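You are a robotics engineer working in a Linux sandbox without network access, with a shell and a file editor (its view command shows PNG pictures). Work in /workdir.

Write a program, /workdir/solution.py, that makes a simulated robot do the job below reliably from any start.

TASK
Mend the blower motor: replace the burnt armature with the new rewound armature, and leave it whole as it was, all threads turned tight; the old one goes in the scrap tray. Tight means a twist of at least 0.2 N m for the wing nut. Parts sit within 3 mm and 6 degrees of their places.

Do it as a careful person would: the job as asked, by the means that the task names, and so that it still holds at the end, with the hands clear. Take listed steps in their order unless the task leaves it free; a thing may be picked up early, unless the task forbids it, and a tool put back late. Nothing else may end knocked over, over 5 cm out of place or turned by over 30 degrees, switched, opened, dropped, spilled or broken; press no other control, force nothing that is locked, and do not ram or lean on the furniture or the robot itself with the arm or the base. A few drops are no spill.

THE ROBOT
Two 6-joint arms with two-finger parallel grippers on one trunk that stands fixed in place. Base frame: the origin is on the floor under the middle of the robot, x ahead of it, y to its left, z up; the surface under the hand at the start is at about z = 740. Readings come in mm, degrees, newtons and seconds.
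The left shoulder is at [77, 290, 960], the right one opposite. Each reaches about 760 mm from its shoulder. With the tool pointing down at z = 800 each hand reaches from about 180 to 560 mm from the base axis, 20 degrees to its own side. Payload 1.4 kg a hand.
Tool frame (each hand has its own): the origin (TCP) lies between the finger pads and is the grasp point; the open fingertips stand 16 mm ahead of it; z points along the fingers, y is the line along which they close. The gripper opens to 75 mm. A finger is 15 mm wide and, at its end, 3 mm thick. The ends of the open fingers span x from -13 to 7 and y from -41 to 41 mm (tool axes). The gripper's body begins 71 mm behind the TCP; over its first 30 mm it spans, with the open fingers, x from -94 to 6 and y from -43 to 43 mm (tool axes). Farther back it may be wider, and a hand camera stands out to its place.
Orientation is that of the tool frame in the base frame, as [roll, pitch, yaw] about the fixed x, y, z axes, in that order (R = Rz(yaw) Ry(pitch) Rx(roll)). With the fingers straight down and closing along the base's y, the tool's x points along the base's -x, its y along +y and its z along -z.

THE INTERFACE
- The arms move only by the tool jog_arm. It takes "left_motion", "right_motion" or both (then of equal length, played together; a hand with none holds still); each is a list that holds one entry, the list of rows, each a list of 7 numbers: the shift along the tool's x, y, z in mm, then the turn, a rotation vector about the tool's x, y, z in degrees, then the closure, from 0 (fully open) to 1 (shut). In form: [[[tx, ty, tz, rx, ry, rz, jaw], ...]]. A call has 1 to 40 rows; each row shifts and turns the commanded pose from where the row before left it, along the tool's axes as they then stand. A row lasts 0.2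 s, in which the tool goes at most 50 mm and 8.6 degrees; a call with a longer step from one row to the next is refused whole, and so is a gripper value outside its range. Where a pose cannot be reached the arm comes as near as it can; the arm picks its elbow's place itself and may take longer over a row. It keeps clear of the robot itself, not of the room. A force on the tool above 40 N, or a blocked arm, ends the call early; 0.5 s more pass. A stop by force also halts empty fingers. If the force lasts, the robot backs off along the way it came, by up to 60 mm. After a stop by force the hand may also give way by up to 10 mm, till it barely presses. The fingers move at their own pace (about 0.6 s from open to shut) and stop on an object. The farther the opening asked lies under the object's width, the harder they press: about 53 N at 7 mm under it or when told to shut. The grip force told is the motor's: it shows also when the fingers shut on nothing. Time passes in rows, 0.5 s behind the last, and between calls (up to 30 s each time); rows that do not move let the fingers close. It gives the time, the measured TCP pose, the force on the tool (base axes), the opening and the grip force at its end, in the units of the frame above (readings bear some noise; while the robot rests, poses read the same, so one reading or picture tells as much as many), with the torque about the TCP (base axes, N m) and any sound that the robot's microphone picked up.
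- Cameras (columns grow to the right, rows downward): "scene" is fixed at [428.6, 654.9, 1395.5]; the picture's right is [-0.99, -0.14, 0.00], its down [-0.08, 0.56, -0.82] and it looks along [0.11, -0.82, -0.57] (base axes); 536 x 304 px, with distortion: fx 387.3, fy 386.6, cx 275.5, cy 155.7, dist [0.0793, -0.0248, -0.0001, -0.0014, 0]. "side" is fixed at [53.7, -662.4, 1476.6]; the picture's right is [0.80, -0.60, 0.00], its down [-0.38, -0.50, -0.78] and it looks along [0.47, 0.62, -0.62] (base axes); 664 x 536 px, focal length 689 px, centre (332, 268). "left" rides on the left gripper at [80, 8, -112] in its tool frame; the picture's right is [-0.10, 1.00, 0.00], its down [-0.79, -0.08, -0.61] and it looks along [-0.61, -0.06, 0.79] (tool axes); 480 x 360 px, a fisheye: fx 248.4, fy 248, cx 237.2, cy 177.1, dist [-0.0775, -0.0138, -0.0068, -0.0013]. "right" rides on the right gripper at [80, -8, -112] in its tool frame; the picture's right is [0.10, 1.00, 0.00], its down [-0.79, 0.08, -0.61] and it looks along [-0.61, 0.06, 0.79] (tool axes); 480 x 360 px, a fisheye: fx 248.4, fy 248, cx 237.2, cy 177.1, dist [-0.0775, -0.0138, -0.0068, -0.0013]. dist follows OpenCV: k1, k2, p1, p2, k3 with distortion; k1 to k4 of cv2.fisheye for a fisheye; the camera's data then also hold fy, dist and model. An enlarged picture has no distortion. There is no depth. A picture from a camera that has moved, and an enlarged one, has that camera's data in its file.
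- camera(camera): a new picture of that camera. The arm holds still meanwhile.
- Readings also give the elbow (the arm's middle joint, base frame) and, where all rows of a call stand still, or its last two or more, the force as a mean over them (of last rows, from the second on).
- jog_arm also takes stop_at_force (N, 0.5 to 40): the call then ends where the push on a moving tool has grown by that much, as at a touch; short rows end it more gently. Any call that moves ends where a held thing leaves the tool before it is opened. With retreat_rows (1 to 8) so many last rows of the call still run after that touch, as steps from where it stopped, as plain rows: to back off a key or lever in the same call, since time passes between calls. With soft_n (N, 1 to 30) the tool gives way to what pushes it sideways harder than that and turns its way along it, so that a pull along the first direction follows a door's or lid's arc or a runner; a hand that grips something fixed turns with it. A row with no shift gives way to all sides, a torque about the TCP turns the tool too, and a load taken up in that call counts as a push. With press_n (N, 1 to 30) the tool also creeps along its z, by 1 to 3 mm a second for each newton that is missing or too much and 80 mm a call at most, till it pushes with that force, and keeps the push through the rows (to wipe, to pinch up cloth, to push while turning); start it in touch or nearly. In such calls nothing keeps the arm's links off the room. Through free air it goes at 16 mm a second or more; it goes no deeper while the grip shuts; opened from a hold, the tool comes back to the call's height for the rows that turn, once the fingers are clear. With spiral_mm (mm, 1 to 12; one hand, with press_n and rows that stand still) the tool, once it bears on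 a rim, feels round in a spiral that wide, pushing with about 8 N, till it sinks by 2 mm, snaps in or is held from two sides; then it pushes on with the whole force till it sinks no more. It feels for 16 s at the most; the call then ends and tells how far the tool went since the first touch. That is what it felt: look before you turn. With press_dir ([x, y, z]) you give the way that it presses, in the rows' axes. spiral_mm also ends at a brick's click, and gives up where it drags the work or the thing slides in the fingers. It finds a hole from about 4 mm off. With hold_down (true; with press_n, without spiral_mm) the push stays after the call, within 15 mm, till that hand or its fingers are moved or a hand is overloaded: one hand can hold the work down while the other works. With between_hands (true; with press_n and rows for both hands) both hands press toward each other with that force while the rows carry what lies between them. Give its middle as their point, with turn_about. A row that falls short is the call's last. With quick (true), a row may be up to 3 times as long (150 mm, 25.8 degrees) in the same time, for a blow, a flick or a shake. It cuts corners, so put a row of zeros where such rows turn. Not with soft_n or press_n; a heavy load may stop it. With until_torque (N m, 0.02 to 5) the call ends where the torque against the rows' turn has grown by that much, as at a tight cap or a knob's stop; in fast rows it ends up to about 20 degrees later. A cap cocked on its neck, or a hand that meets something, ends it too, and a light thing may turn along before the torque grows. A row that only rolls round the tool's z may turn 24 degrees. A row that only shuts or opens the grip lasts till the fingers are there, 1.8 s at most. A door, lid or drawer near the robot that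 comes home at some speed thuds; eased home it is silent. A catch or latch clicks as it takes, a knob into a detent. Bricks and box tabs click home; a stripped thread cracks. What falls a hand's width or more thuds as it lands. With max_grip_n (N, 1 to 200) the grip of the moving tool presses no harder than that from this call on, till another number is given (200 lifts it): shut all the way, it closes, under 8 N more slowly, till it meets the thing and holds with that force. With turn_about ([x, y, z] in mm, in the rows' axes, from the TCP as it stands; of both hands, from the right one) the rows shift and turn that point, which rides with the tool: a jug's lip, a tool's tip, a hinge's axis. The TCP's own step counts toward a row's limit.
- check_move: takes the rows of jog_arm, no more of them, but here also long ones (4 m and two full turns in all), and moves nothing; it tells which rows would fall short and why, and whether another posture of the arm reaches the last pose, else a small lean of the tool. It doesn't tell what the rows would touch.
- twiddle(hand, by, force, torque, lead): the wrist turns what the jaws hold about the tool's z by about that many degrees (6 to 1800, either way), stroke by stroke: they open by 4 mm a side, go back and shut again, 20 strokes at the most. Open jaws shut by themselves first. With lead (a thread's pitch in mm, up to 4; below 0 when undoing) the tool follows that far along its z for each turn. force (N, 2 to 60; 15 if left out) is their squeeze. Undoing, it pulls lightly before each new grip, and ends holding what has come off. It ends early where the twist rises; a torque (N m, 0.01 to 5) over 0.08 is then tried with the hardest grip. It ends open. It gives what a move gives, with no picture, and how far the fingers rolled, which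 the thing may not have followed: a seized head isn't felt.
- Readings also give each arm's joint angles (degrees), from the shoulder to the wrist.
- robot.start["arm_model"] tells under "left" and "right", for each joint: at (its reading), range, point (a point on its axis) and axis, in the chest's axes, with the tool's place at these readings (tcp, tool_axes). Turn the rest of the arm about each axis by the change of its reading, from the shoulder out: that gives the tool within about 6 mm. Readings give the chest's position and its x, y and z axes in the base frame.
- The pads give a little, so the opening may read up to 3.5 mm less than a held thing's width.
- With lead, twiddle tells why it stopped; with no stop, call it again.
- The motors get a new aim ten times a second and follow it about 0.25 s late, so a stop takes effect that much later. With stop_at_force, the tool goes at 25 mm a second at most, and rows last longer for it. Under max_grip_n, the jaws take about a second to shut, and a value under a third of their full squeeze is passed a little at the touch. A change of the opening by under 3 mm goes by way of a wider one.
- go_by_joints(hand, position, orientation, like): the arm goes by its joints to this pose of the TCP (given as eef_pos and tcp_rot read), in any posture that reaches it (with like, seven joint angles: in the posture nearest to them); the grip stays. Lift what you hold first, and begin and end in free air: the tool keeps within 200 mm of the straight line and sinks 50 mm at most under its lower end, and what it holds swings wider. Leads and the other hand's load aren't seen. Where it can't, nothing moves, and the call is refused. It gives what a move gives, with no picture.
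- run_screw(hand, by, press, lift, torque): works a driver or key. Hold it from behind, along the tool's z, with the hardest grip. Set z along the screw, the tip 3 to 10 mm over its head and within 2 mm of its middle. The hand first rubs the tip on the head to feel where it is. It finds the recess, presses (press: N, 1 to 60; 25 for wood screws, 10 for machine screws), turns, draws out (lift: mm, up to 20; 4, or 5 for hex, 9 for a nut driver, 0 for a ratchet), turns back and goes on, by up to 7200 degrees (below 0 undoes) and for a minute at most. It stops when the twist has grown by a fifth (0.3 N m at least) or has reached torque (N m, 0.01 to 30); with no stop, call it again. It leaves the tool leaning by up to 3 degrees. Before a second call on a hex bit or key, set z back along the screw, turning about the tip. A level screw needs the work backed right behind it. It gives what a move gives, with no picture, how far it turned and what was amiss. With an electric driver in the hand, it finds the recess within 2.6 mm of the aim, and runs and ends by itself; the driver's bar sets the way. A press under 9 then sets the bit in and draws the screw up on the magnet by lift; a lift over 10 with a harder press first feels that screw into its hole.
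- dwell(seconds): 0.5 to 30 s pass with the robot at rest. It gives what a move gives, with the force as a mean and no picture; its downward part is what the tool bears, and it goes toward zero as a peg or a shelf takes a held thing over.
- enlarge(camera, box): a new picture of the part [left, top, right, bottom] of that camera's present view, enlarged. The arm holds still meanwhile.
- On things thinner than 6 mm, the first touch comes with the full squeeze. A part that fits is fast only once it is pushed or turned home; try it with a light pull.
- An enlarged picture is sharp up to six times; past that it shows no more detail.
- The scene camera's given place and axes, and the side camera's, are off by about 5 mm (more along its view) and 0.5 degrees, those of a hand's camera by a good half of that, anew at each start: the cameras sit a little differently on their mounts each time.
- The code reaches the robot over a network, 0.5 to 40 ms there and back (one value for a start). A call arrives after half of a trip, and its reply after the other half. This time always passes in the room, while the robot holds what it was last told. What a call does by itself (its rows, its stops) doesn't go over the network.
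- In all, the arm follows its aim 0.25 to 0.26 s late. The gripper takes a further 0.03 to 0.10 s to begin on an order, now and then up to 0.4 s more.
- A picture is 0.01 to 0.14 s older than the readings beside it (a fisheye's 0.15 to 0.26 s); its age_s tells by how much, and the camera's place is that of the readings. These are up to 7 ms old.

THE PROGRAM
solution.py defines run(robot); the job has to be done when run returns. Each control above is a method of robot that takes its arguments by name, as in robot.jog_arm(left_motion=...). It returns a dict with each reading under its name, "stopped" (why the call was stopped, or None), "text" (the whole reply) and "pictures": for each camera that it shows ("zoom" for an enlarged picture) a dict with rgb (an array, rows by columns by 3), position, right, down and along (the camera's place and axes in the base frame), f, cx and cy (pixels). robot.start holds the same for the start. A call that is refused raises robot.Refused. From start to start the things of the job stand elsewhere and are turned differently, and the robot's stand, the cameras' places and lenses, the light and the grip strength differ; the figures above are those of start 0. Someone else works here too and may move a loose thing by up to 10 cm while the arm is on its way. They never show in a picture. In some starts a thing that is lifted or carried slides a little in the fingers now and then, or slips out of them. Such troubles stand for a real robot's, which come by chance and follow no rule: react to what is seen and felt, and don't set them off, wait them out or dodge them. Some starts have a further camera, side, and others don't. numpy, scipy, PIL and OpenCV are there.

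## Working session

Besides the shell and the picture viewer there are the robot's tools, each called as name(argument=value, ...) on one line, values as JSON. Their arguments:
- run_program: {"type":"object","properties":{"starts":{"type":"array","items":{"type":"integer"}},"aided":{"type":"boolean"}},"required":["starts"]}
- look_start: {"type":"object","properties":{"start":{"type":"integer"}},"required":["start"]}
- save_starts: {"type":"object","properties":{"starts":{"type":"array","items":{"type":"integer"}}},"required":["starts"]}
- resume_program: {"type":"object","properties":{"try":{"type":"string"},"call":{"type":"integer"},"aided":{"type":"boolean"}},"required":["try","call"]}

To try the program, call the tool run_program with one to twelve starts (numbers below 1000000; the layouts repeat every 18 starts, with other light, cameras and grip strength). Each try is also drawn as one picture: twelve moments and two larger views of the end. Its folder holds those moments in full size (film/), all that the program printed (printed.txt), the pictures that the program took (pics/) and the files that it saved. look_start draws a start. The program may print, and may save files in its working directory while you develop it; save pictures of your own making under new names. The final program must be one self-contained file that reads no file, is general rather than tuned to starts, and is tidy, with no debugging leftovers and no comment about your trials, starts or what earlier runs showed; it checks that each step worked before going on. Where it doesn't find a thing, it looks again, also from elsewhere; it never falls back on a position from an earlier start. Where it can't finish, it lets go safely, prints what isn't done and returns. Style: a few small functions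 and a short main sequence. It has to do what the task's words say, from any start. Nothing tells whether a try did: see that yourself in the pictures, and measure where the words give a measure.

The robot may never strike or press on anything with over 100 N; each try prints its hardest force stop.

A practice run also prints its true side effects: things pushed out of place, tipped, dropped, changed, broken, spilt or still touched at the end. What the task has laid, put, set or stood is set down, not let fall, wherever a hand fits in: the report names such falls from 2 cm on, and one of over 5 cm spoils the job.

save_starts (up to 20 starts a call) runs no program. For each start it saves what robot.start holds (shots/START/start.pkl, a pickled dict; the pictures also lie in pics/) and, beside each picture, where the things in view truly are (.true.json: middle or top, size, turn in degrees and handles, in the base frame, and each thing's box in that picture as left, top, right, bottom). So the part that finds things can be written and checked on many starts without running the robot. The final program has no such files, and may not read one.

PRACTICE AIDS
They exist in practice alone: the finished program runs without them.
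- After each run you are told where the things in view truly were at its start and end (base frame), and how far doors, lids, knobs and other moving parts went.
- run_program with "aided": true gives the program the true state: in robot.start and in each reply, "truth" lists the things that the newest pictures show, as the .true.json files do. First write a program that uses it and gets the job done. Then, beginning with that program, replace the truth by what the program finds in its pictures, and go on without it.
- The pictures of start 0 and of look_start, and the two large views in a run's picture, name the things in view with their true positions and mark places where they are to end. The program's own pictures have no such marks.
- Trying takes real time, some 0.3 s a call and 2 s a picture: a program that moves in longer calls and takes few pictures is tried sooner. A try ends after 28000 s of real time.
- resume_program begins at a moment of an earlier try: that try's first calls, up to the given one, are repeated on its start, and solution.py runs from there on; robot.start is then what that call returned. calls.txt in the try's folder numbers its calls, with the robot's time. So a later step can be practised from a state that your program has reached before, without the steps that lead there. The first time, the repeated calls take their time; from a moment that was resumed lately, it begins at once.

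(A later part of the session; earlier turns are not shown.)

View /workdir/my/scene_0.png

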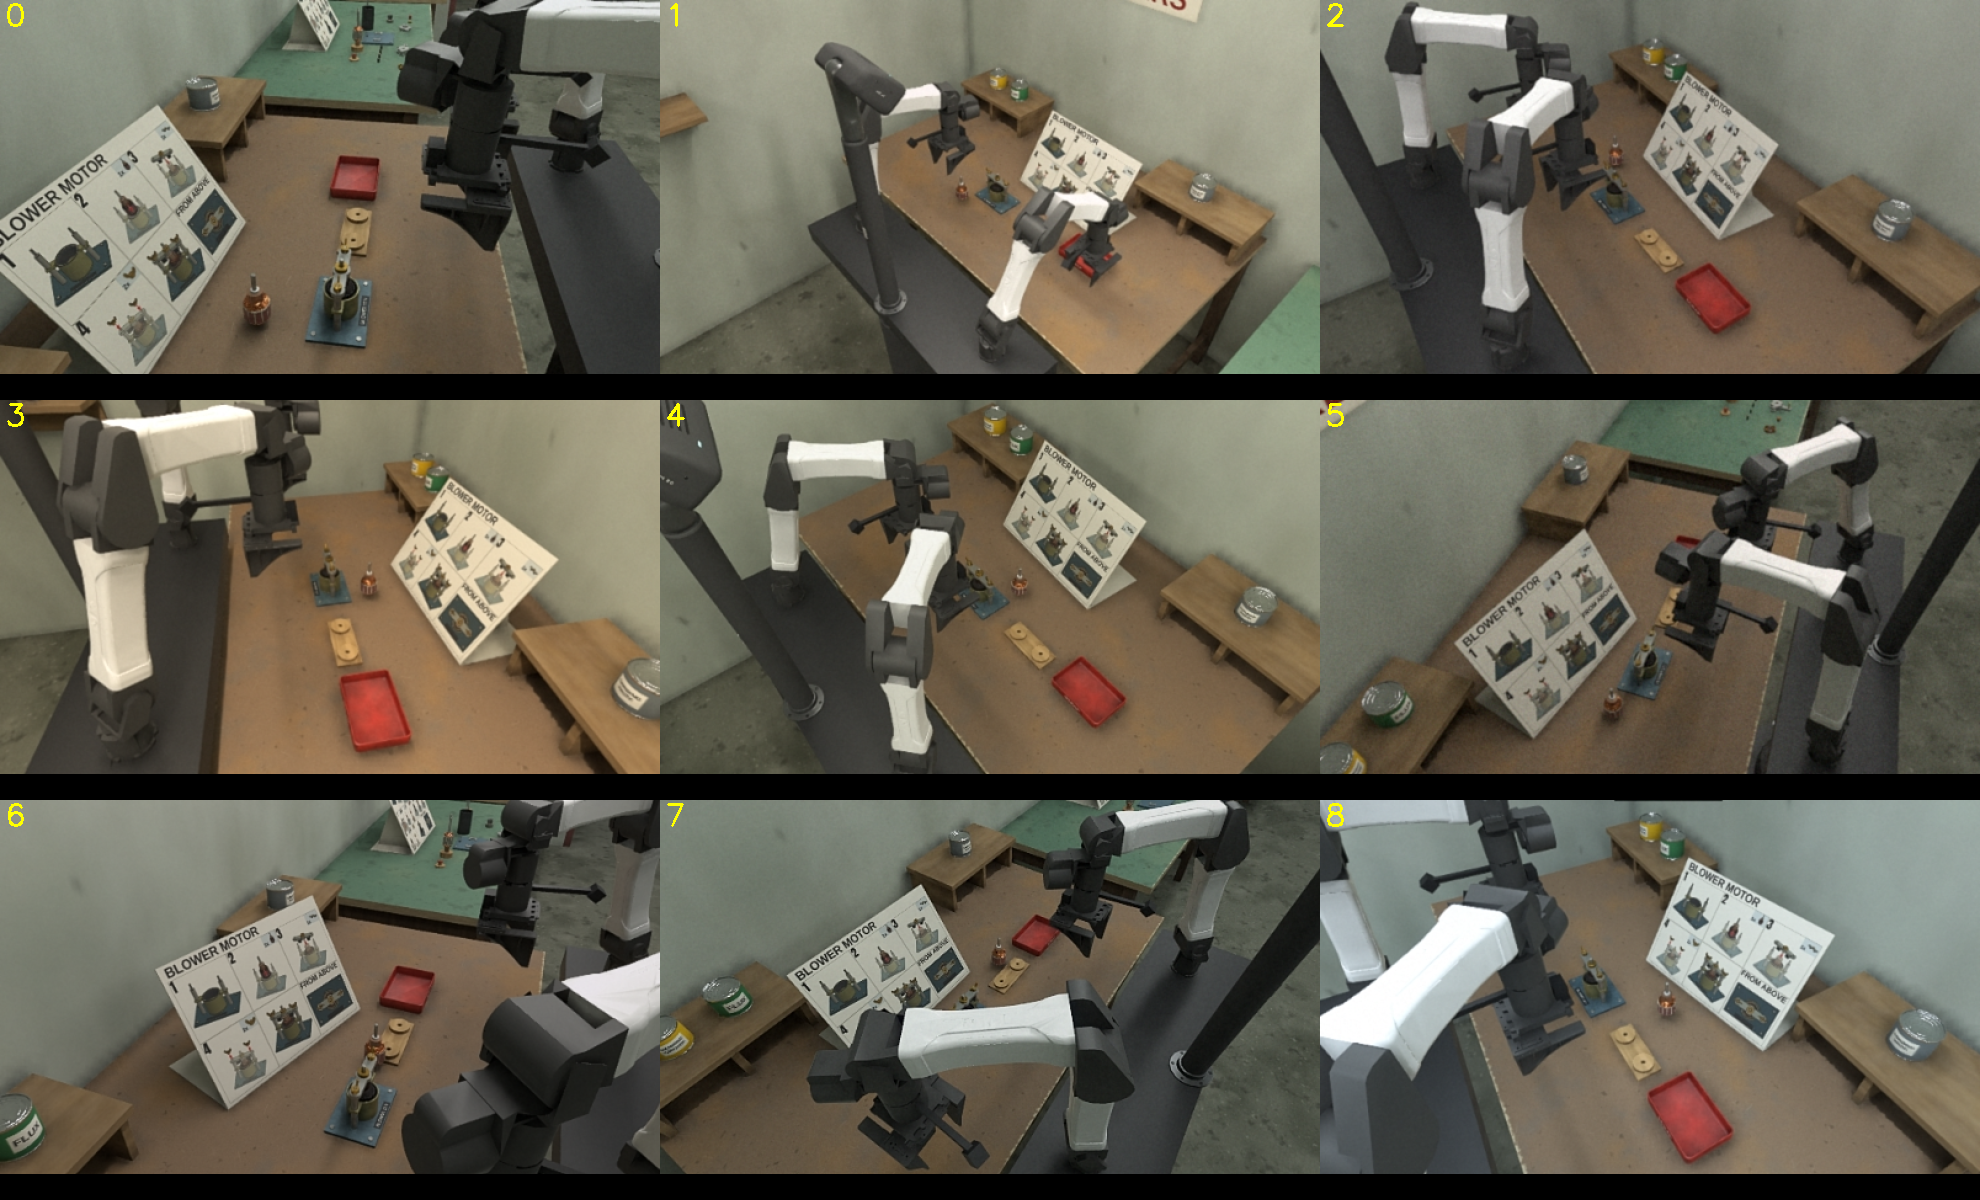

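View /workdir/my/scene_1.png

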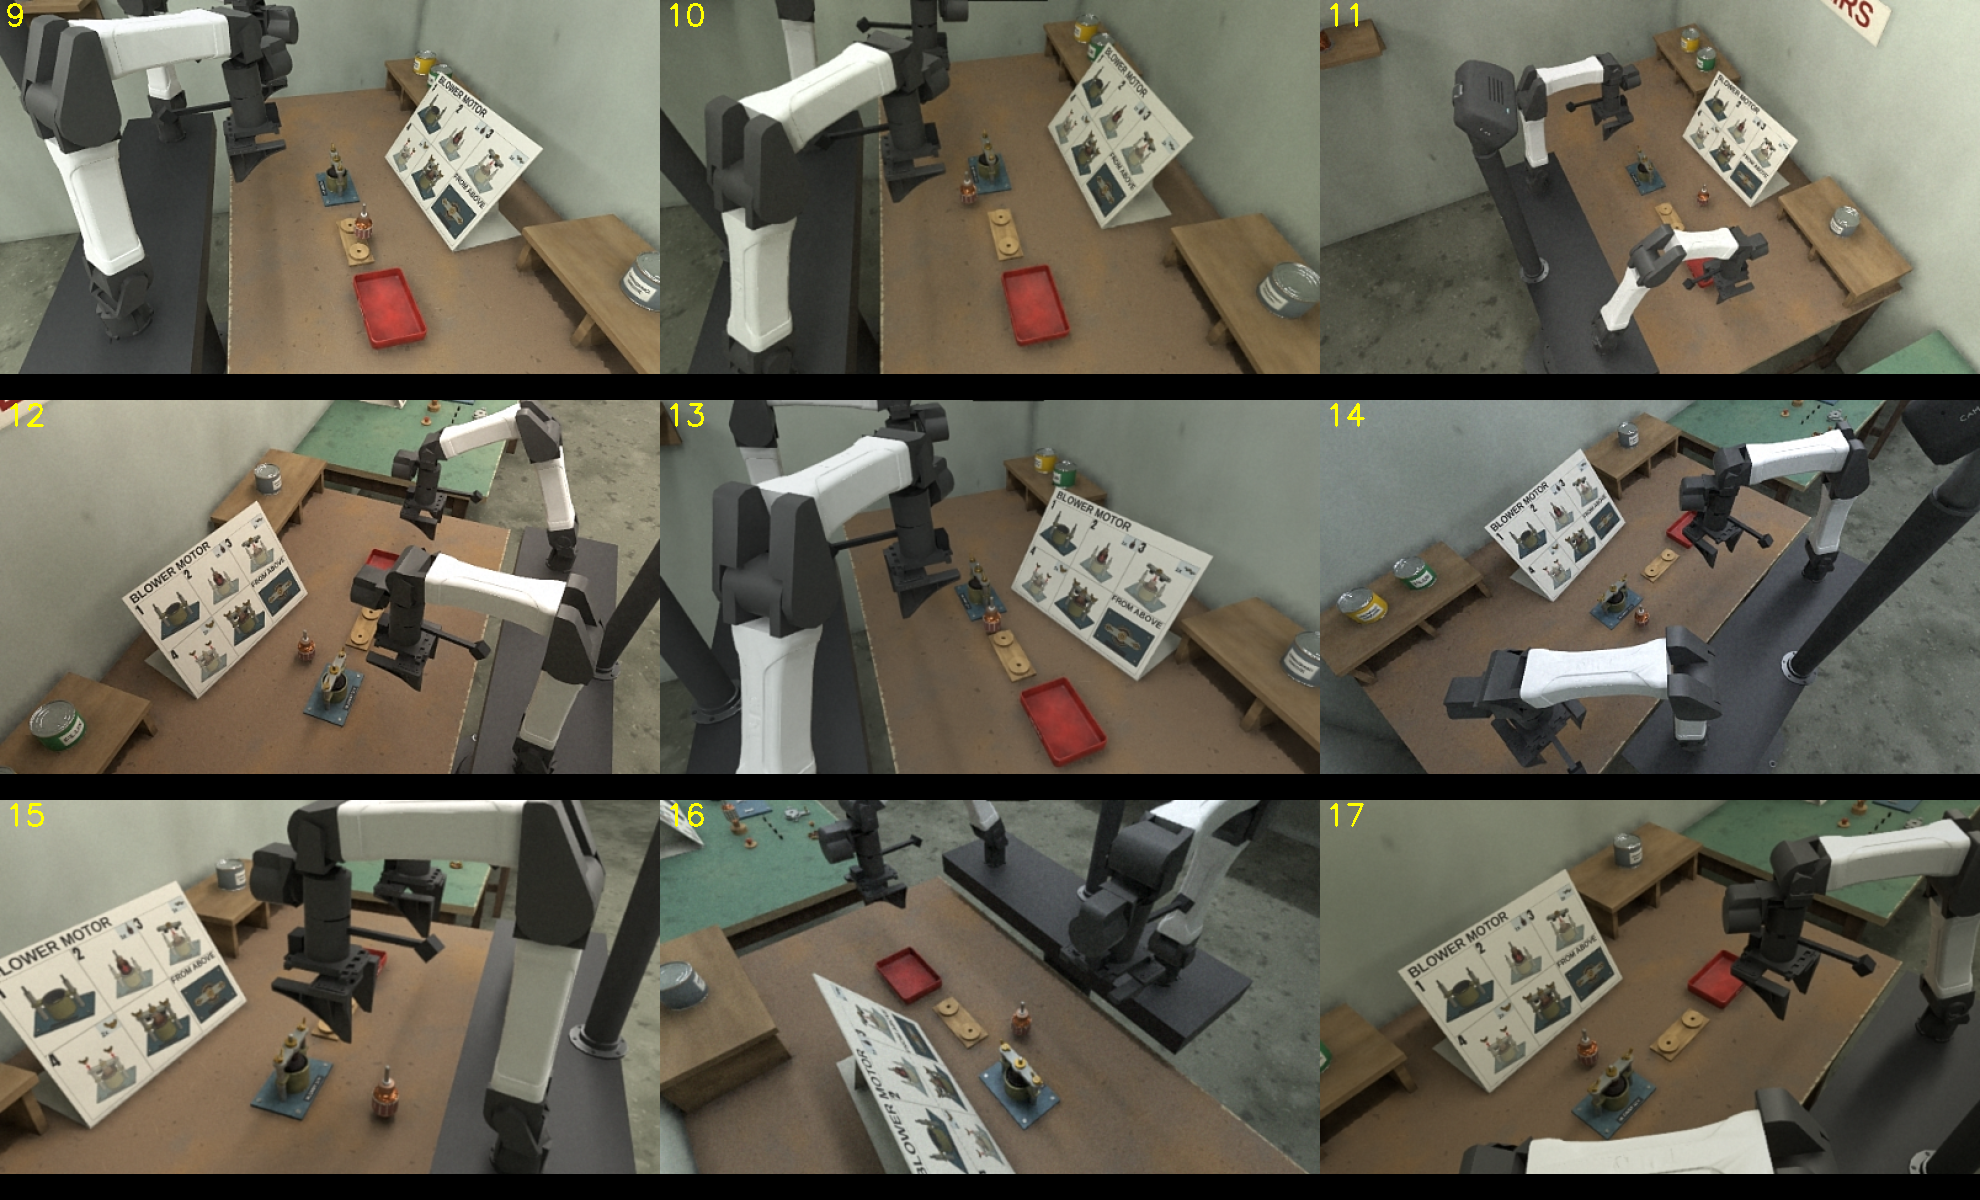

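```bash
cd /workdir && cat > solution.py <<'EOF'
import numpy as np
def run(robot):
    for cam, box in [("side",[220,205,340,335]),("side",[300,190,360,260]),("side",[305,325,420,420]),
                     ("side",[335,40,470,170]),("side",[430,80,580,230]),("side",[335,130,470,260]),("side",[420,170,540,300]),
                     ("scene",[190,190,310,290]),("scene",[0,150,120,290]),("scene",[80,100,200,240]),
                     ("left",[170,130,280,260])]:
        r = robot.enlarge(camera=cam, box=box)
        p = r["pictures"]["zoom"]
        print(cam, box, p["rgb"].shape, {k:v for k,v in p.items() if k!="rgb"})
        print(r["text"])
EOF
```

```text
(no output)
```

run_program(starts=[0], aided=true)

```text
start 0: the program ran to its end; ended at 0 s after 11 calls; force stops 0; side effects: none; picture: runs/002_start0/film.png
truly, at the start (base frame, mm): rewound armature middle [634.0, 115.0, 796.0], turned 174.0 degrees; brush bridge middle [497.0, 70.0, 831.0], turned -90.0 degrees; wing nut middle [497.0, 116.0, 848.0], turned -90.0 degrees; wing nut middle [497.0, 24.0, 848.0], turned -90.0 degrees; burnt armature middle [497.0, 70.0, 806.0], turned -90.0 degrees; scrap top [515.0, -350.0, 744.0], turned -90.0 degrees
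truly, at the end (base frame, mm): rewound armature middle [634.0, 115.0, 796.0], turned 174.0 degrees; brush bridge middle [497.0, 70.0, 831.0], turned -90.0 degrees; wing nut middle [497.0, 116.0, 848.0], turned -90.0 degrees; wing nut middle [497.0, 24.0, 848.0], turned -90.0 degrees; burnt armature middle [497.0, 70.0, 806.0], turned -90.0 degrees; scrap top [515.0, -350.0, 744.0], turned -90.0 degrees
53.7, -662.4, 1476.6]), 'right': array([ 0.7977, -0.603 ,  0.    ]), 'down': array([-0.3767, -0.4983, -0.7809]), 'along': array([ 0.4709,  0.623 , -0.6246]), 'f': 2839.6, 'cx': 41.3, 'cy': 940.1, 'age_s': 0.027}
4.12 times; it has an f, cx and cy of its own
side [430, 80, 580, 230] (536, 664, 3) {'position': array([  53.7, -662.4, 1476.6]), 'right': array([ 0.7977, -0.603 ,  0.    ]), 'down': array([-0.3767, -0.4983, -0.7809]), 'along': array([ 0.4709,  0.623 , -0.6246]), 'f': 2461.0, 'cx': -286.2, 'cy': 671.8, 'age_s': 0.023}
3.57 times; it has an f, cx and cy of its own
side [335, 130, 470, 260] (536, 664, 3) {'position': array([  53.7, -662.4, 1476.6]), 'right': array([ 0.7977, -0.603 ,  0.    ]), 'down': array([-0.3767, -0.4983, -0.7809]), 'along': array([ 0.4709,  0.623 , -0.6246]), 'f': 2839.6, 'cx': 41.3, 'cy': 569.0, 'age_s': 0.03}
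4.12 times; it has an f, cx and cy of its own
side [420, 170, 540, 300] (536, 664, 3) {'position': array([  53.7, -662.4, 1476.6]), 'right': array([ 0.7977, -0.603 ,  0.    ]), 'down': array([-0.3767, -0.4983, -0.7809]), 'along': array([ 0.4709,  0.623 , -0.6246]), 'f': 2839.6, 'cx': -278.2, 'cy': 404.1, 'age_s': 0.05}
4.12 times; it has an f, cx and cy of its own
scene [190, 190, 310, 290] (306, 536, 3) {'position': array([ 428.6,  654.9, 1395.5]), 'right': array([-0.9906, -0.1369,  0.    ]), 'down': array([-0.0776,  0.5611, -0.8241]), 'along': array([ 0.1128, -0.8163, -0.5665]), 'f': 1197.1, 'cx': 346.1, 'cy': -105.9, 'age_s': 0.027}
3.09 times; it has an f, cx and cy of its own
scene [0, 150, 120, 290] (306, 536, 3) {'position': array([ 428.6,  654.9, 1395.5]), 'right': array([-0.9906, -0.1369,  0.    ]), 'down': array([-0.0776,  0.5611, -0.8241]), 'along': array([ 0.1128, -0.8163, -0.5665]), 'f': 862.7, 'cx': 603.9, 'cy': 12.5, 'age_s': 0.047}
2.23 times; it has an f, cx and cy of its own
scene [80, 100, 200, 240] (306, 536, 3) {'position': array([ 428.6,  654.9, 1395.5]), 'right': array([-0.9906, -0.1369,  0.    ]), 'down': array([-0.0776,  0.5611, -0.8241]), 'along': array([ 0.1128, -0.8163, -0.5665]), 'f': 851.2, 'cx': 560.9, 'cy': 121.9, 'age_s': 0.023}
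2.20 times; it has an f, cx and cy of its own
left [170, 130, 280, 260] (480, 480, 3) {'position': array([ 221.1,  152.3, 1123.7]), 'right': array([ 0.101 ,  0.9949, -0.0051]), 'down': array([ 0.7894, -0.0771,  0.609 ]), 'along': array([ 0.6055, -0.0656, -0.7931]), 'f': 855.0, 'cx': 287.0, 'cy': 169.8, 'age_s': 0.224}
3.44 times; it has an f, cx and cy of its own
```

```bash
cd /workdir && ls runs/002_start0 runs/002_start0/* && cat runs/002_start0/calls.txt && python3 -c "
import cv2,numpy as np,glob
fs=sorted(glob.glob('runs/002_start0/pics/*zoom*.png'))
print(fs)
ims=[cv2.imread(f) for f in fs]
cv2.imwrite('my/a.png',np.hstack(ims[:3]))
cv2.imwrite('my/b.png',np.vstack([np.hstack(ims[3:5]),np.hstack(ims[5:7])]))
"
```

```text
runs/002_start0/calls.txt
runs/002_start0/film.png
runs/002_start0/printed.txt
runs/002_start0/solution.py

runs/002_start0:
calls.txt
film
film.png
pics
printed.txt
solution.py

runs/002_start0/film:
00_0s.png
01_0s.png
02_0s.png
03_0s.png
04_0s.png
05_0s.png
06_0s.png
07_0s.png
08_0s.png
09_0s.png
10_0s.png
11_0s.png

runs/002_start0/pics:
000_left.json
000_left.png
000_right.json
000_right.png
000_scene.json
000_scene.png
000_side.json
000_side.png
001_zoom.json
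001_zoom.png
002_zoom.json
002_zoom.png
003_zoom.json
003_zoom.png
004_zoom.json
004_zoom.png
005_zoom.json
005_zoom.png
006_zoom.json
006_zoom.png
007_zoom.json
007_zoom.png
008_zoom.json
008_zoom.png
009_zoom.json
009_zoom.png
010_zoom.json
010_zoom.png
011_zoom.json
011_zoom.png
1 0.1 s enlarge
2 0.1 s enlarge
3 0.1 s enlarge
4 0.1 s enlarge
5 0.2 s enlarge
6 0.2 s enlarge
7 0.2 s enlarge
8 0.2 s enlarge
9 0.3 s enlarge
10 0.3 s enlarge
11 0.3 s enlarge
['runs/002_start0/pics/001_zoom.png', 'runs/002_start0/pics/002_zoom.png', 'runs/002_start0/pics/003_zoom.png', 'runs/002_start0/pics/004_zoom.png', 'runs/002_start0/pics/005_zoom.png', 'runs/002_start0/pics/006_zoom.png', 'runs/002_start0/pics/007_zoom.png', 'runs/002_start0/pics/008_zoom.png', 'runs/002_start0/pics/009_zoom.png', 'runs/002_start0/pics/010_zoom.png', 'runs/002_start0/pics/011_zoom.png']
```

View /workdir/my/a.png

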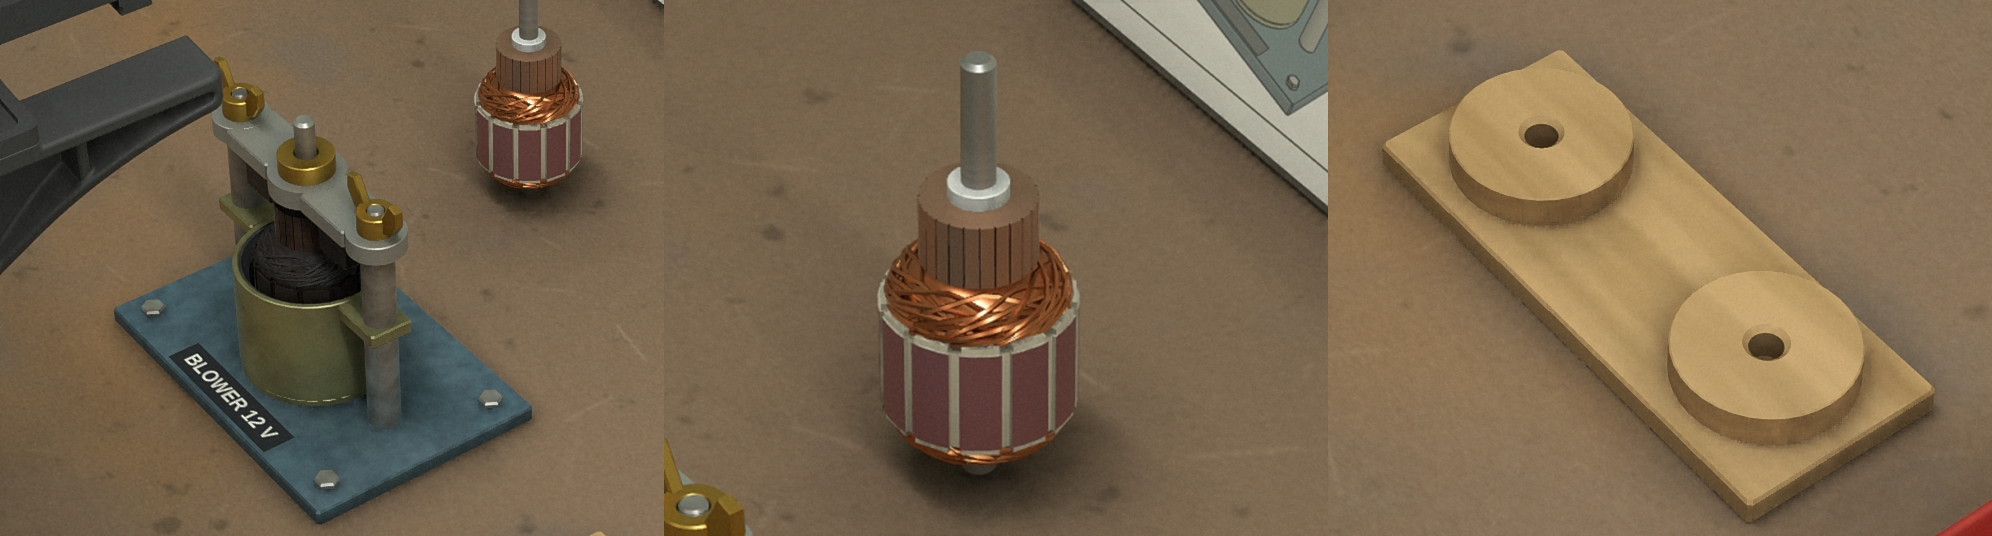

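View /workdir/my/b.png

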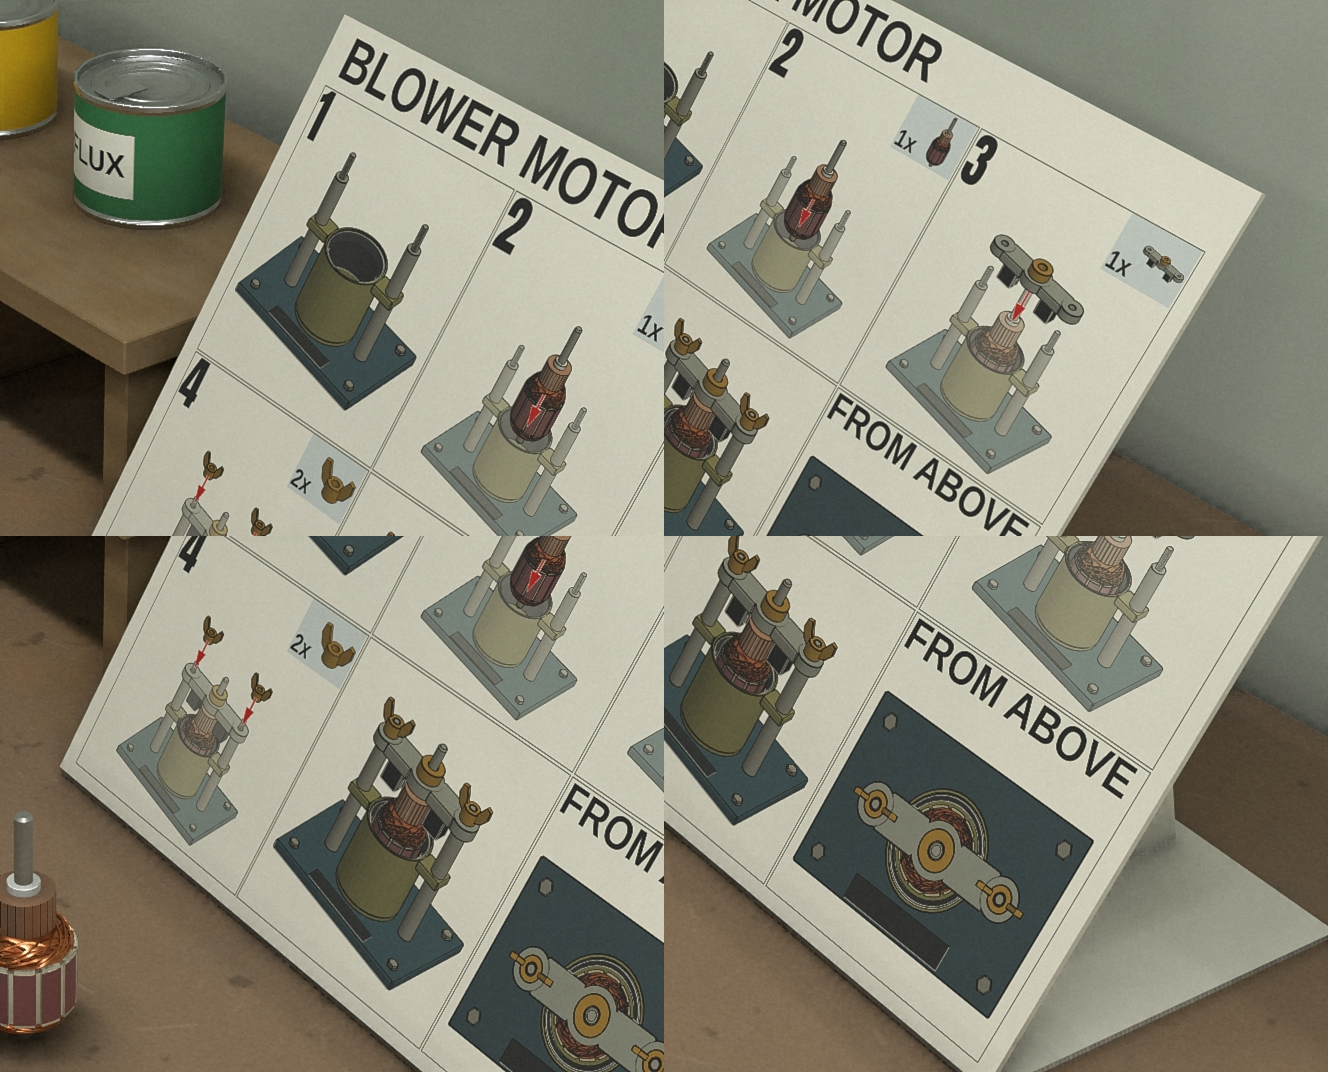

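```bash
cd /workdir && mkdir -p dev && cat > dev/kin.py <<'EOF'
import numpy as np, pickle
from scipy.spatial.transform import Rotation as Rot
from scipy.optimize import least_squares
IDX=[0,1,3,4,5,6]
class Kin:
    def __init__(s,start,side):
        m=start['arm_model'][side]
        C=np.array(start['chest axes']).T; c=np.array(start['chest position'])
        s.at=np.array(m['at'])[IDX]; s.rng=np.array(m['range'])[IDX]
        s.pt=np.array(m['point'])[IDX]@C.T+c; s.ax=np.array(m['axis'])[IDX]@C.T
        s.ax/=np.linalg.norm(s.ax,axis=1)[:,None]
        s.T0=np.eye(4); s.T0[:3,:3]=Rot.from_matrix(C@np.array(m['tool_axes']).T).as_matrix(); s.T0[:3,3]=C@np.array(m['tcp'])+c
    def fk(s,q):
        T=np.eye(4)
        for p,a,d in zip(s.pt,s.ax,np.radians(np.asarray(q)-s.at)):
            R=Rot.from_rotvec(a*d).as_matrix(); M=np.eye(4); M[:3,:3]=R; M[:3,3]=p-R@p
            T=T@M
        return T@s.T0
    def ik(s,T,q0=None):
        q0=s.at if q0 is None else q0
        def f(q):
            F=s.fk(q)
            return np.r_[F[:3,3]-T[:3,3],200*Rot.from_matrix(F[:3,:3]@T[:3,:3].T).as_rotvec()]
        r=least_squares(f,np.clip(q0,s.rng[:,0]+.01,s.rng[:,1]-.01),bounds=(s.rng[:,0],s.rng[:,1]),xtol=1e-6,ftol=1e-6)
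        return r.x,np.linalg.norm(r.fun)
DOWN=np.diag([-1.,1,-1])
def pose(p,yaw,lean=0):
    T=np.eye(4); T[:3,:3]=Rot.from_euler('z',yaw,degrees=True).as_matrix()@Rot.from_euler('y',-lean,degrees=True).as_matrix()@DOWN; T[:3,3]=p
    return T
if __name__=='__main__':
    np.set_printoptions(precision=1,suppress=True,linewidth=160)
    st=pickle.load(open('shots/0/start.pkl','rb'))
    k=Kin(st,'left')
    print(k.fk(k.at))
    for p in [(497,24,850),(497,116,850),(547,174,850),(497,70,930),(547,220,930),(447,316,850)]:
        for lean in [0,5,10,15,20,30]:
            ok=[]
            for yaw in range(-160,141,10):
                q,e=k.ik(pose(p,yaw,lean))
                ok.append('#' if e<1 and q[2]<160 else '+' if e<1 else '.')
            print(p,lean,''.join(ok),k.ik(pose(p,-20,lean))[0])
EOF
python3 dev/kin.py
```

```text
[[  -1.     0.    -0.   300.4]
 [   0.     1.    -0.   141.4]
 [   0.    -0.    -1.  1012.1]
 [   0.     0.     0.     1. ]]
(497, 24, 850) 0 .###..................####..... [31.3 75.5 13.8 85.1 90.  11.5]
(497, 24, 850) 5 .####.................###...... [31.6 75.2 13.8 83.3 91.  11.6]
(497, 24, 850) 10 ..######################....... [32.  74.9 13.8 81.5 92.1 11.8]
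(497, 24, 850) 15 ....###################........ [32.3 58.7 45.8 60.8 93.2 11.9]
(497, 24, 850) 20 ....##################......... [32.7 51.7 59.6 49.2 94.3 11.9]
(497, 24, 850) 30 ....##################......... [33.4 41.9 79.3 29.4 96.7 11.7]
(497, 116, 850) 0 ..#########################.... [22.6 71.7 21.3 87.  90.   2.6]
(497, 116, 850) 5 ..########################..... [22.7 58.5 46.3 70.2 90.2  2.6]
(497, 116, 850) 10 ..########################..... [22.8 51.2 59.7 59.2 90.5  2.7]
(497, 116, 850) 15 ..########################..... [22.9 45.4 70.3 49.4 90.7  2.7]
(497, 116, 850) 20 ...#######################..... [22.9 40.5 79.4 40.2 91.   2.7]
(497, 116, 850) 30 ....#####################...... [23.1 32.5 95.2 22.3 91.6  2.7]
(547, 174, 850) 0 ...#####..............#####.... [15.  75.5 13.8 87.  90.  -5.1]
(547, 174, 850) 5 ...########........########.... [14.8 75.1 13.8 85.2 89.6 -5.2]
(547, 174, 850) 10 ...########################.... [14.7 61.9 39.6 68.5 89.1 -5.3]
(547, 174, 850) 15 ....#######################.... [14.5 53.6 55.4 56.1 88.6 -5.3]
(547, 174, 850) 20 .....####################...... [14.4 47.6 67.  45.5 88.1 -5.3]
(547, 174, 850) 30 ......###################...... [14.  38.6 85.2 26.4 87.  -5.2]
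(497, 70, 930) 0 .##......................#..... [27.1 61.9 23.3 88.  89.9  7.2]
(497, 70, 930) 5 ............................... [27.3 62.8 20.5 88.  90.6  7.3]
(497, 70, 930) 10 ............................... [27.5 63.8 17.5 88.  91.3  7.4]
(497, 70, 930) 15 .......##############.......... [27.8 51.8 40.5 72.8 92.   7.5]
(497, 70, 930) 20 ......###############.......... [28.  43.6 55.6 60.9 92.7  7.5]
(497, 70, 930) 30 ......################......... [28.5 32.4 76.5 41.4 94.3  7.4]
(547, 220, 930) 0 ...##......................#... [ 10.3  61.8  23.4  88.   90.1 -10. ]
(547, 220, 930) 5 ............................... [ 10.   62.7  20.7  88.   89.2 -10.1]
(547, 220, 930) 10 ............................... [  9.7  63.7  17.7  88.   88.2 -10.2]
(547, 220, 930) 15 .........#############......... [  9.3  51.7  40.6  72.9  87.3 -10.3]
(547, 220, 930) 20 ........###############........ [  9.   43.6  55.6  61.1  86.3 -10.4]
(547, 220, 930) 30 ........################....... [  8.3  32.5  76.3  41.7  84.2 -10.2]
(447, 316, 850) 0 ....#########################.. [ -0.1  39.4  81.4  59.2  90.  -20.1]
(447, 316, 850) 5 .....########################.. [ -0.8  34.8  88.2  52.3  88.2 -20.7]
(447, 316, 850) 10 .....########################.. [ -1.6  30.6  94.7  45.4  86.3 -21.3]
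(447, 316, 850) 15 .....#######################... [ -2.4  26.7 100.9  38.5  84.3 -21.7]
(447, 316, 850) 20 .....#######################... [ -3.2  23.1 106.9  31.6  82.2 -22. ]
(447, 316, 850) 30 ......######################... [ -5.2  16.9 118.2  17.4  77.7 -22.2]
```

```bash
cd /workdir && cat > dev/base.py <<'EOF'
import numpy as np, cv2, time, pickle
from scipy.spatial.transform import Rotation as Rot
np.set_printoptions(precision=2, suppress=True, linewidth=170)
DOWN = np.diag([-1., 1, -1])
def frame(R=np.eye(3), p=(0,0,0)):
    T = np.eye(4); T[:3,:3] = R; T[:3,3] = p; return T
def pose(p, yaw, lean=0):
    return frame(Rot.from_euler('z', yaw, degrees=True).as_matrix() @ Rot.from_euler('y', -lean, degrees=True).as_matrix() @ DOWN, p)
inv = np.linalg.inv
def rv(R): return np.degrees(Rot.from_matrix(R[:3,:3]).as_rotvec())
class Arm:
    def __init__(s, robot, side):
        s.robot, s.side = robot, side
        s.take(robot.start); s.cmd = s.T.copy(); s.jaw = 1 - s.r[side+"_opening"]/75
    def take(s, r):
        s.r = r
        s.T = frame(Rot.from_euler('xyz', r[s.side+"_tcp_rot"], degrees=True).as_matrix(), r[s.side+"_eef_pos"])
    def play(s, poses, jaw=None, **kw):
        if jaw is not None: s.jaw = jaw
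        rows = []; c = s.cmd
        for P in poses:
            D = inv(c) @ P; c = P
            rows.append([*map(float, D[:3,3]), *map(float, rv(D)), float(s.jaw)])
        for i in range(0, len(rows), 40):
            s.take(s.robot.jog_arm(**{s.side+"_motion": [rows[i:i+40]]}, **kw))
        s.cmd = c
        return s.r
    def line(s, T, mm=25, deg=7):
        A = s.cmd; w = Rot.from_matrix(T[:3,:3] @ A[:3,:3].T).as_rotvec(); d = T[:3,3]-A[:3,3]
        n = int(max(1, np.ceil(np.linalg.norm(d)/mm), np.ceil(np.degrees(np.linalg.norm(w))/deg)))
        return [frame(Rot.from_rotvec(w*i/n).as_matrix() @ A[:3,:3], A[:3,3]+d*i/n) for i in range(1, n+1)]
    def go(s, T, mm=25, deg=7, jaw=None, **kw):
        return s.play(s.line(T, mm, deg), jaw, **kw)
    def show(s, tag=""):
        r = s.r; h = s.side
        print(tag, "t", r["t"], "pos", s.T[:3,3], "err", s.T[:3,3]-s.cmd[:3,3], rv(s.T[:3,:3] @ s.cmd[:3,:3].T), "F", r[h+"_force"], "M", r[h+"_ft_torque"], "open", r[h+"_opening"], r[h+"_grasp_force"], "q", r[h+"_joint angles"], r["stopped"])
EOF
cat dev/base.py - > solution.py <<'EOF'
def run(robot):
    L = Arm(robot, "left")
    t0=time.time()
    log=[]
    def shot(box=None):
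        r = robot.camera(camera="left") if box is None else robot.enlarge(camera="left", box=box)
        p = list(r["pictures"].values())[0]
        log.append((L.T.copy(), L.cmd.copy(), L.r["left_joint angles"], p))
    L.go(pose((420,100,960),-20,20)); L.show("a"); print(L.r["text"], L.r["pictures"].keys(), time.time()-t0)
    L.play([L.cmd]*3); L.show("still")
    L.play([L.cmd]*3); L.show("still")
    shot(); print(time.time()-t0)
    for p,yaw,lean in [((490,70,905),-20,20),((490,70,905),0,25),((470,70,890),0,30),((497,70,890),-70,20),((497,70,890),-110,20),((497,70,890),50,20),((450,70,900),0,0),((430,70,930),0,-10)]:
        L.go(pose(p,yaw,lean)); L.show(str((p,yaw,lean)))
        L.play([L.cmd]*2); L.show("still")
        shot(); shot([110,50,370,310]); shot([170,120,310,260])
        print(time.time()-t0)
    pickle.dump(log, open("log.pkl","wb"))
EOF
```

```text
(no output)
```

run_program(starts=[0], aided=true)

```text
start 0: the program ran to its end; ended at 28 s after 44 calls; force stops 0; side effects: none; picture: runs/003_start0/film.png
truly, at the start (base frame, mm): rewound armature middle [634.0, 115.0, 796.0], turned 174.0 degrees; brush bridge middle [497.0, 70.0, 831.0], turned -90.0 degrees; wing nut middle [497.0, 116.0, 848.0], turned -90.0 degrees; wing nut middle [497.0, 24.0, 848.0], turned -90.0 degrees; burnt armature middle [497.0, 70.0, 806.0], turned -90.0 degrees; scrap top [515.0, -350.0, 744.0], turned -90.0 degrees
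truly, at the end (base frame, mm): rewound armature middle [634.0, 115.0, 796.0], turned 174.0 degrees; brush bridge middle [497.0, 70.0, 831.0], turned -90.0 degrees; wing nut middle [497.0, 116.0, 848.0], turned -90.0 degrees; wing nut middle [497.0, 24.0, 848.0], turned -90.0 degrees; burnt armature middle [497.0, 70.0, 806.0], turned -90.0 degrees; scrap top [515.0, -350.0, 744.0], turned -90.0 degrees; leaflet middle [850.0, 54.0, 873.0], turned -95.0 degrees; scrap tray middle [515.0, -350.0, 755.0], turned -90.0 degrees
n 75.0 0.2 q [29.8, 39.0, 0.0, 70.9, 49.1, 101.7, 27.5] None
16.12817668914795
((470, 70, 890), 0, 30) t 9.2 pos [471.7  68.  885.2] err [ 1.7 -2.  -4.8] [ 0.27  1.   -0.35] F [1.9, -1.5, 1.0] M [0.0, 0.04, -0.05] open 75.0 0.0 q [32.2, 32.3, 0.0, 86.1, 36.4, 105.0, 28.4] None
still t 10.1 pos [470.6  68.6 885.3] err [ 0.6 -1.4 -4.7] [ 0.09  0.8  -0.25] F [2.7, -1.2, 1.3] M [0.02, 0.01, -0.07] open 75.0 0.0 q [32.2, 31.8, 0.0, 86.9, 35.9, 105.0, 28.5] None
20.84798550605774
((497, 70, 890), -70, 20) t 12.9 pos [497.1  69.1 893. ] err [ 0.1 -0.9  3. ] [-0.03 -0.51 -0.03] F [-6.4, 2.8, -1.7] M [0.0, -0.04, 0.07] open 75.0 0.0 q [26.7, 45.9, 0.0, 59.8, 59.0, 76.6, -41.6] None
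still t 13.8 pos [497.3  69.1 893.2] err [ 0.3 -0.9  3.2] [ 0.   -0.6   0.01] F [-3.2, 1.3, -0.4] M [0.01, 0.01, 0.04] open 75.0 0.0 q [26.7, 45.9, 0.0, 59.7, 59.0, 76.7, -41.6] None
29.703415870666504
((497, 70, 890), -110, 20) t 15.6 pos [497.7  69.  894.3] err [ 0.7 -1.   4.3] [-0.01 -0.6   0.2 ] F [2.4, -0.6, 1.1] M [0.04, 0.05, 0.0] open 75.0 0.0 q [26.1, 55.4, 0.0, 41.5, 80.2, 70.4, -83.3] None
still t 16.5 pos [497.7  69.  894.1] err [ 0.7 -1.   4.1] [-0.01 -0.6   0.2 ] F [0.5, -0.3, 0.5] M [0.03, 0.01, 0.03] open 75.0 0.1 q [26.1, 55.5, 0.0, 41.5, 80.2, 70.4, -83.3] None
37.1255624294281
((497, 70, 890), 50, 20) t 21.8 pos [496.1  70.4 893.3] err [-0.9  0.4  3.3] [-0.33 -0.09  0.1 ] F [-5.5, 3.4, -1.7] M [-0.05, -0.01, -0.03] open 75.0 0.0 q [29.4, 53.8, 0.0, 44.8, 77.4, 109.4, 78.9] None
still t 22.7 pos [496.1  70.3 893.3] err [-0.9  0.3  3.3] [-0.33 -0.09  0.1 ] F [-2.2, 2.2, -0.8] M [-0.06, -0.02, -0.02] open 75.0 0.0 q [29.5, 53.8, 0.0, 44.8, 77.4, 109.4, 78.9] None
46.21807360649109
((450, 70, 900), 0, 0) t 24.9 pos [448.9  70.3 903. ] err [-1.1  0.3  3. ] [ 0.1 -0.1  0.4] F [-5.2, 2.7, -1.1] M [0.0, -0.03, 0.01] open 75.0 0.0 q [28.0, 56.6, 0.0, 38.4, 84.9, 90.2, 28.4] None
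still t 25.8 pos [449.   70.2 903.1] err [-1.   0.2  3.1] [ 0.1 -0.2  0.4] F [-3.1, 1.9, -0.2] M [0.0, -0.02, -0.01] open 75.0 0.2 q [28.0, 56.6, 0.0, 38.4, 84.9, 90.2, 28.4] None
52.097456216812134
((430, 70, 930), 0, -10) t 26.6 pos [444.5  70.  906.7] err [ 14.5   0.  -23.3] [ 0.02 -8.7   0.2 ] F [-4.3, 1.7, -0.6] M [0.01, -0.01, 0.02] open 75.0 0.0 q [28.0, 57.6, 0.0, 36.0, 87.5, 89.4, 28.2] None
still t 27.5 pos [444.7  70.1 906.8] err [ 14.7   0.1 -23.2] [ 0.02 -8.8   0.2 ] F [-1.5, -0.3, -1.3] M [0.03, -0.05, -0.01] open 75.0 0.0 q [28.0, 57.6, 0.0, 36.0, 87.5, 89.4, 28.2] None
56.14449453353882
```

```bash
cd /workdir; d=$(ls -d runs/* | tail -1); ls $d; cat $d/printed.txt
```

```text
calls.txt
film
film.png
log.pkl
pics
printed.txt
solution.py
a t 1.8 pos [420.1  98.8 966.3] err [ 0.1 -1.2  6.3] [-0.64 -0.41  0.23] F [-2.1, 0.4, 1.4] M [0.02, 0.02, 0.06] open 75.0 0.1 q [29.4, 21.6, 0.0, 81.9, 56.1, 92.9, 9.2] None
t: 1.8
left_eef_pos: [420.1, 98.8, 966.3]
left_tcp_rot: [-179.5, 20.6, 160.4]
left_force: [-2.1, 0.4, 1.4]
left_ft_torque: [0.02, 0.02, 0.06]
left_opening: 75.0
left_grasp_force: 0.1
left_joint angles: [29.4, 21.6, 0.0, 81.9, 56.1, 92.9, 9.2]
left_elbow: [161.9, 241.9, 1205.9]
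right_eef_pos: [255.8, -95.3, 1011.8]
right_tcp_rot: [-179.9, 0.0, -179.7]
right_force: [0.1, 0.7, 0.2]
right_ft_torque: [-0.01, -0.02, 0.02]
right_opening: 75.0
right_grasp_force: 0.1
right_joint angles: [40.6, 9.9, 0.0, 86.6, 83.6, 90.1, 40.3]
right_elbow: [110.1, -257.1, 1220.1]
left joints allow a turn about the tool's z of: [130.0, -110.0]
chest position: [-0.1, 0.0, 960.0]
chest axes: [[1.0, 0.0, 0.0], [0.0, 1.0, 0.0], [0.0, 0.0, 1.0]] dict_keys([]) 1.6910769939422607
still t 2.9 pos [420.3  98.7 966.2] err [ 0.3 -1.3  6.2] [-0.64 -0.41  0.13] F [-0.5, 0.6, 0.8] M [0.0, 0.05, 0.01] open 75.0 0.1 q [29.4, 21.6, 0.0, 81.9, 56.1, 93.0, 9.1] None
still t 4.0 pos [420.3  98.7 966.1] err [ 0.3 -1.3  6.1] [-0.64 -0.41  0.13] F [-0.4, -0.3, 1.8] M [0.03, 0.01, 0.0] open 75.0 0.1 q [29.4, 21.6, 0.0, 81.9, 56.1, 93.0, 9.1] None
5.783020496368408
((490, 70, 905), -20, 20) t 5.3 pos [485.6  70.7 908.1] err [-4.4  0.7  3.1] [0.26 0.44 0.13] F [-5.7, 3.2, -1.3] M [0.0, 0.02, 0.01] open 75.0 0.1 q [28.6, 41.0, 0.0, 65.0, 54.7, 93.0, 8.2] None
still t 6.3 pos [485.7  70.6 908.2] err [-4.3  0.6  3.2] [0.26 0.44 0.13] F [-3.0, 2.1, -0.3] M [0.04, 0.03, 0.02] open 75.0 0.0 q [28.6, 41.0, 0.0, 65.0, 54.7, 93.0, 8.2] None
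11.468156337738037
((490, 70, 905), 0, 25) t 7.5 pos [489.6  70.2 899.4] err [-0.4  0.2 -5.6] [ 0.09  1.1  -0.06] F [3.1, -1.7, -1.4] M [-0.01, -0.01, 0.0] open 75.0 0.0 q [29.7, 39.0, 0.0, 70.8, 49.1, 101.7, 27.5] None
still t 8.4 pos [489.7  70.3 899.8] err [-0.3  0.3 -5.2] [ 0.18  1.   -0.02] F [2.8, -0.3, 0.4] M [0.0, 0.06, 0.01] open 75.0 0.2 q [29.8, 39.0, 0.0, 70.9, 49.1, 101.7, 27.5] None
16.12817668914795
((470, 70, 890), 0, 30) t 9.2 pos [471.7  68.  885.2] err [ 1.7 -2.  -4.8] [ 0.27  1.   -0.35] F [1.9, -1.5, 1.0] M [0.0, 0.04, -0.05] open 75.0 0.0 q [32.2, 32.3, 0.0, 86.1, 36.4, 105.0, 28.4] None
still t 10.1 pos [470.6  68.6 885.3] err [ 0.6 -1.4 -4.7] [ 0.09  0.8  -0.25] F [2.7, -1.2, 1.3] M [0.02, 0.01, -0.07] open 75.0 0.0 q [32.2, 31.8, 0.0, 86.9, 35.9, 105.0, 28.5] None
20.84798550605774
((497, 70, 890), -70, 20) t 12.9 pos [497.1  69.1 893. ] err [ 0.1 -0.9  3. ] [-0.03 -0.51 -0.03] F [-6.4, 2.8, -1.7] M [0.0, -0.04, 0.07] open 75.0 0.0 q [26.7, 45.9, 0.0, 59.8, 59.0, 76.6, -41.6] None
still t 13.8 pos [497.3  69.1 893.2] err [ 0.3 -0.9  3.2] [ 0.   -0.6   0.01] F [-3.2, 1.3, -0.4] M [0.01, 0.01, 0.04] open 75.0 0.0 q [26.7, 45.9, 0.0, 59.7, 59.0, 76.7, -41.6] None
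29.703415870666504
((497, 70, 890), -110, 20) t 15.6 pos [497.7  69.  894.3] err [ 0.7 -1.   4.3] [-0.01 -0.6   0.2 ] F [2.4, -0.6, 1.1] M [0.04, 0.05, 0.0] open 75.0 0.0 q [26.1, 55.4, 0.0, 41.5, 80.2, 70.4, -83.3] None
still t 16.5 pos [497.7  69.  894.1] err [ 0.7 -1.   4.1] [-0.01 -0.6   0.2 ] F [0.5, -0.3, 0.5] M [0.03, 0.01, 0.03] open 75.0 0.1 q [26.1, 55.5, 0.0, 41.5, 80.2, 70.4, -83.3] None
37.1255624294281
((497, 70, 890), 50, 20) t 21.8 pos [496.1  70.4 893.3] err [-0.9  0.4  3.3] [-0.33 -0.09  0.1 ] F [-5.5, 3.4, -1.7] M [-0.05, -0.01, -0.03] open 75.0 0.0 q [29.4, 53.8, 0.0, 44.8, 77.4, 109.4, 78.9] None
still t 22.7 pos [496.1  70.3 893.3] err [-0.9  0.3  3.3] [-0.33 -0.09  0.1 ] F [-2.2, 2.2, -0.8] M [-0.06, -0.02, -0.02] open 75.0 0.0 q [29.5, 53.8, 0.0, 44.8, 77.4, 109.4, 78.9] None
46.21807360649109
((450, 70, 900), 0, 0) t 24.9 pos [448.9  70.3 903. ] err [-1.1  0.3  3. ] [ 0.1 -0.1  0.4] F [-5.2, 2.7, -1.1] M [0.0, -0.03, 0.01] open 75.0 0.0 q [28.0, 56.6, 0.0, 38.4, 84.9, 90.2, 28.4] None
still t 25.8 pos [449.   70.2 903.1] err [-1.   0.2  3.1] [ 0.1 -0.2  0.4] F [-3.1, 1.9, -0.2] M [0.0, -0.02, -0.01] open 75.0 0.2 q [28.0, 56.6, 0.0, 38.4, 84.9, 90.2, 28.4] None
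52.097456216812134
((430, 70, 930), 0, -10) t 26.6 pos [444.5  70.  906.7] err [ 14.5   0.  -23.3] [ 0.02 -8.7   0.2 ] F [-4.3, 1.7, -0.6] M [0.01, -0.01, 0.02] open 75.0 0.0 q [28.0, 57.6, 0.0, 36.0, 87.5, 89.4, 28.2] None
still t 27.5 pos [444.7  70.1 906.8] err [ 14.7   0.1 -23.2] [ 0.02 -8.8   0.2 ] F [-1.5, -0.3, -1.3] M [0.03, -0.05, -0.01] open 75.0 0.0 q [28.0, 57.6, 0.0, 36.0, 87.5, 89.4, 28.2] None
56.14449453353882
```

```bash
cd /workdir && cat > dev/sheet.py <<'EOF'
import cv2,numpy as np,sys,glob
def sheet(ims,out,cols=4,size=480,labels=None):
    cells=[]
    for i,im in enumerate(ims):
        lab=labels[i] if labels else None
        if isinstance(im,str):
            lab=lab or im.split('/')[-1][:-4]; im=cv2.imread(im)
        k=size/max(im.shape[:2]); im=cv2.resize(im,None,fx=k,fy=k,interpolation=cv2.INTER_AREA if k<1 else cv2.INTER_CUBIC)
        c=np.zeros((size,size,3),np.uint8); c[:im.shape[0],:im.shape[1]]=im[:size,:size]
        if lab: cv2.putText(c,str(lab),(3,14),0,.5,(0,255,255),1)
        cells.append(c)
    while len(cells)%cols: cells.append(np.zeros((size,size,3),np.uint8))
    cv2.imwrite(out,np.vstack([np.hstack(cells[i:i+cols]) for i in range(0,len(cells),cols)]))
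if __name__=='__main__':
    d=sys.argv[1]; cols=int(sys.argv[2]); size=int(sys.argv[3])
    fs=[f for n in sys.argv[4:] for f in sorted(glob.glob(f'{d}/pics/{int(n):03d}_*.png'))]
    sheet(fs,'my/a.png',cols,size)
EOF
ls runs/003_start0/pics/*.png | xargs -n1 basename | tr '\n' ' '; python3 -c "
import sys; sys.path.insert(0,'dev')
from sheet import *
fs=sorted(glob.glob('runs/003_start0/pics/*.png'))[5:]
sheet([fs[i] for i in [0,1,2,7,6,10,13,16,18,19,20,22]],'my/a.png',4,480)
"
```

```text
000_left.png 000_right.png 000_scene.png 000_side.png 004_left.png 008_left.png 009_zoom.png 010_zoom.png 013_left.png 014_zoom.png 015_zoom.png 018_left.png 019_zoom.png 020_zoom.png 024_left.png 025_zoom.png 026_zoom.png 029_left.png 030_zoom.png 031_zoom.png 035_left.png 036_zoom.png 037_zoom.png 040_left.png 041_zoom.png 042_zoom.png 046_left.png 047_zoom.png 048_zoom.png 
```

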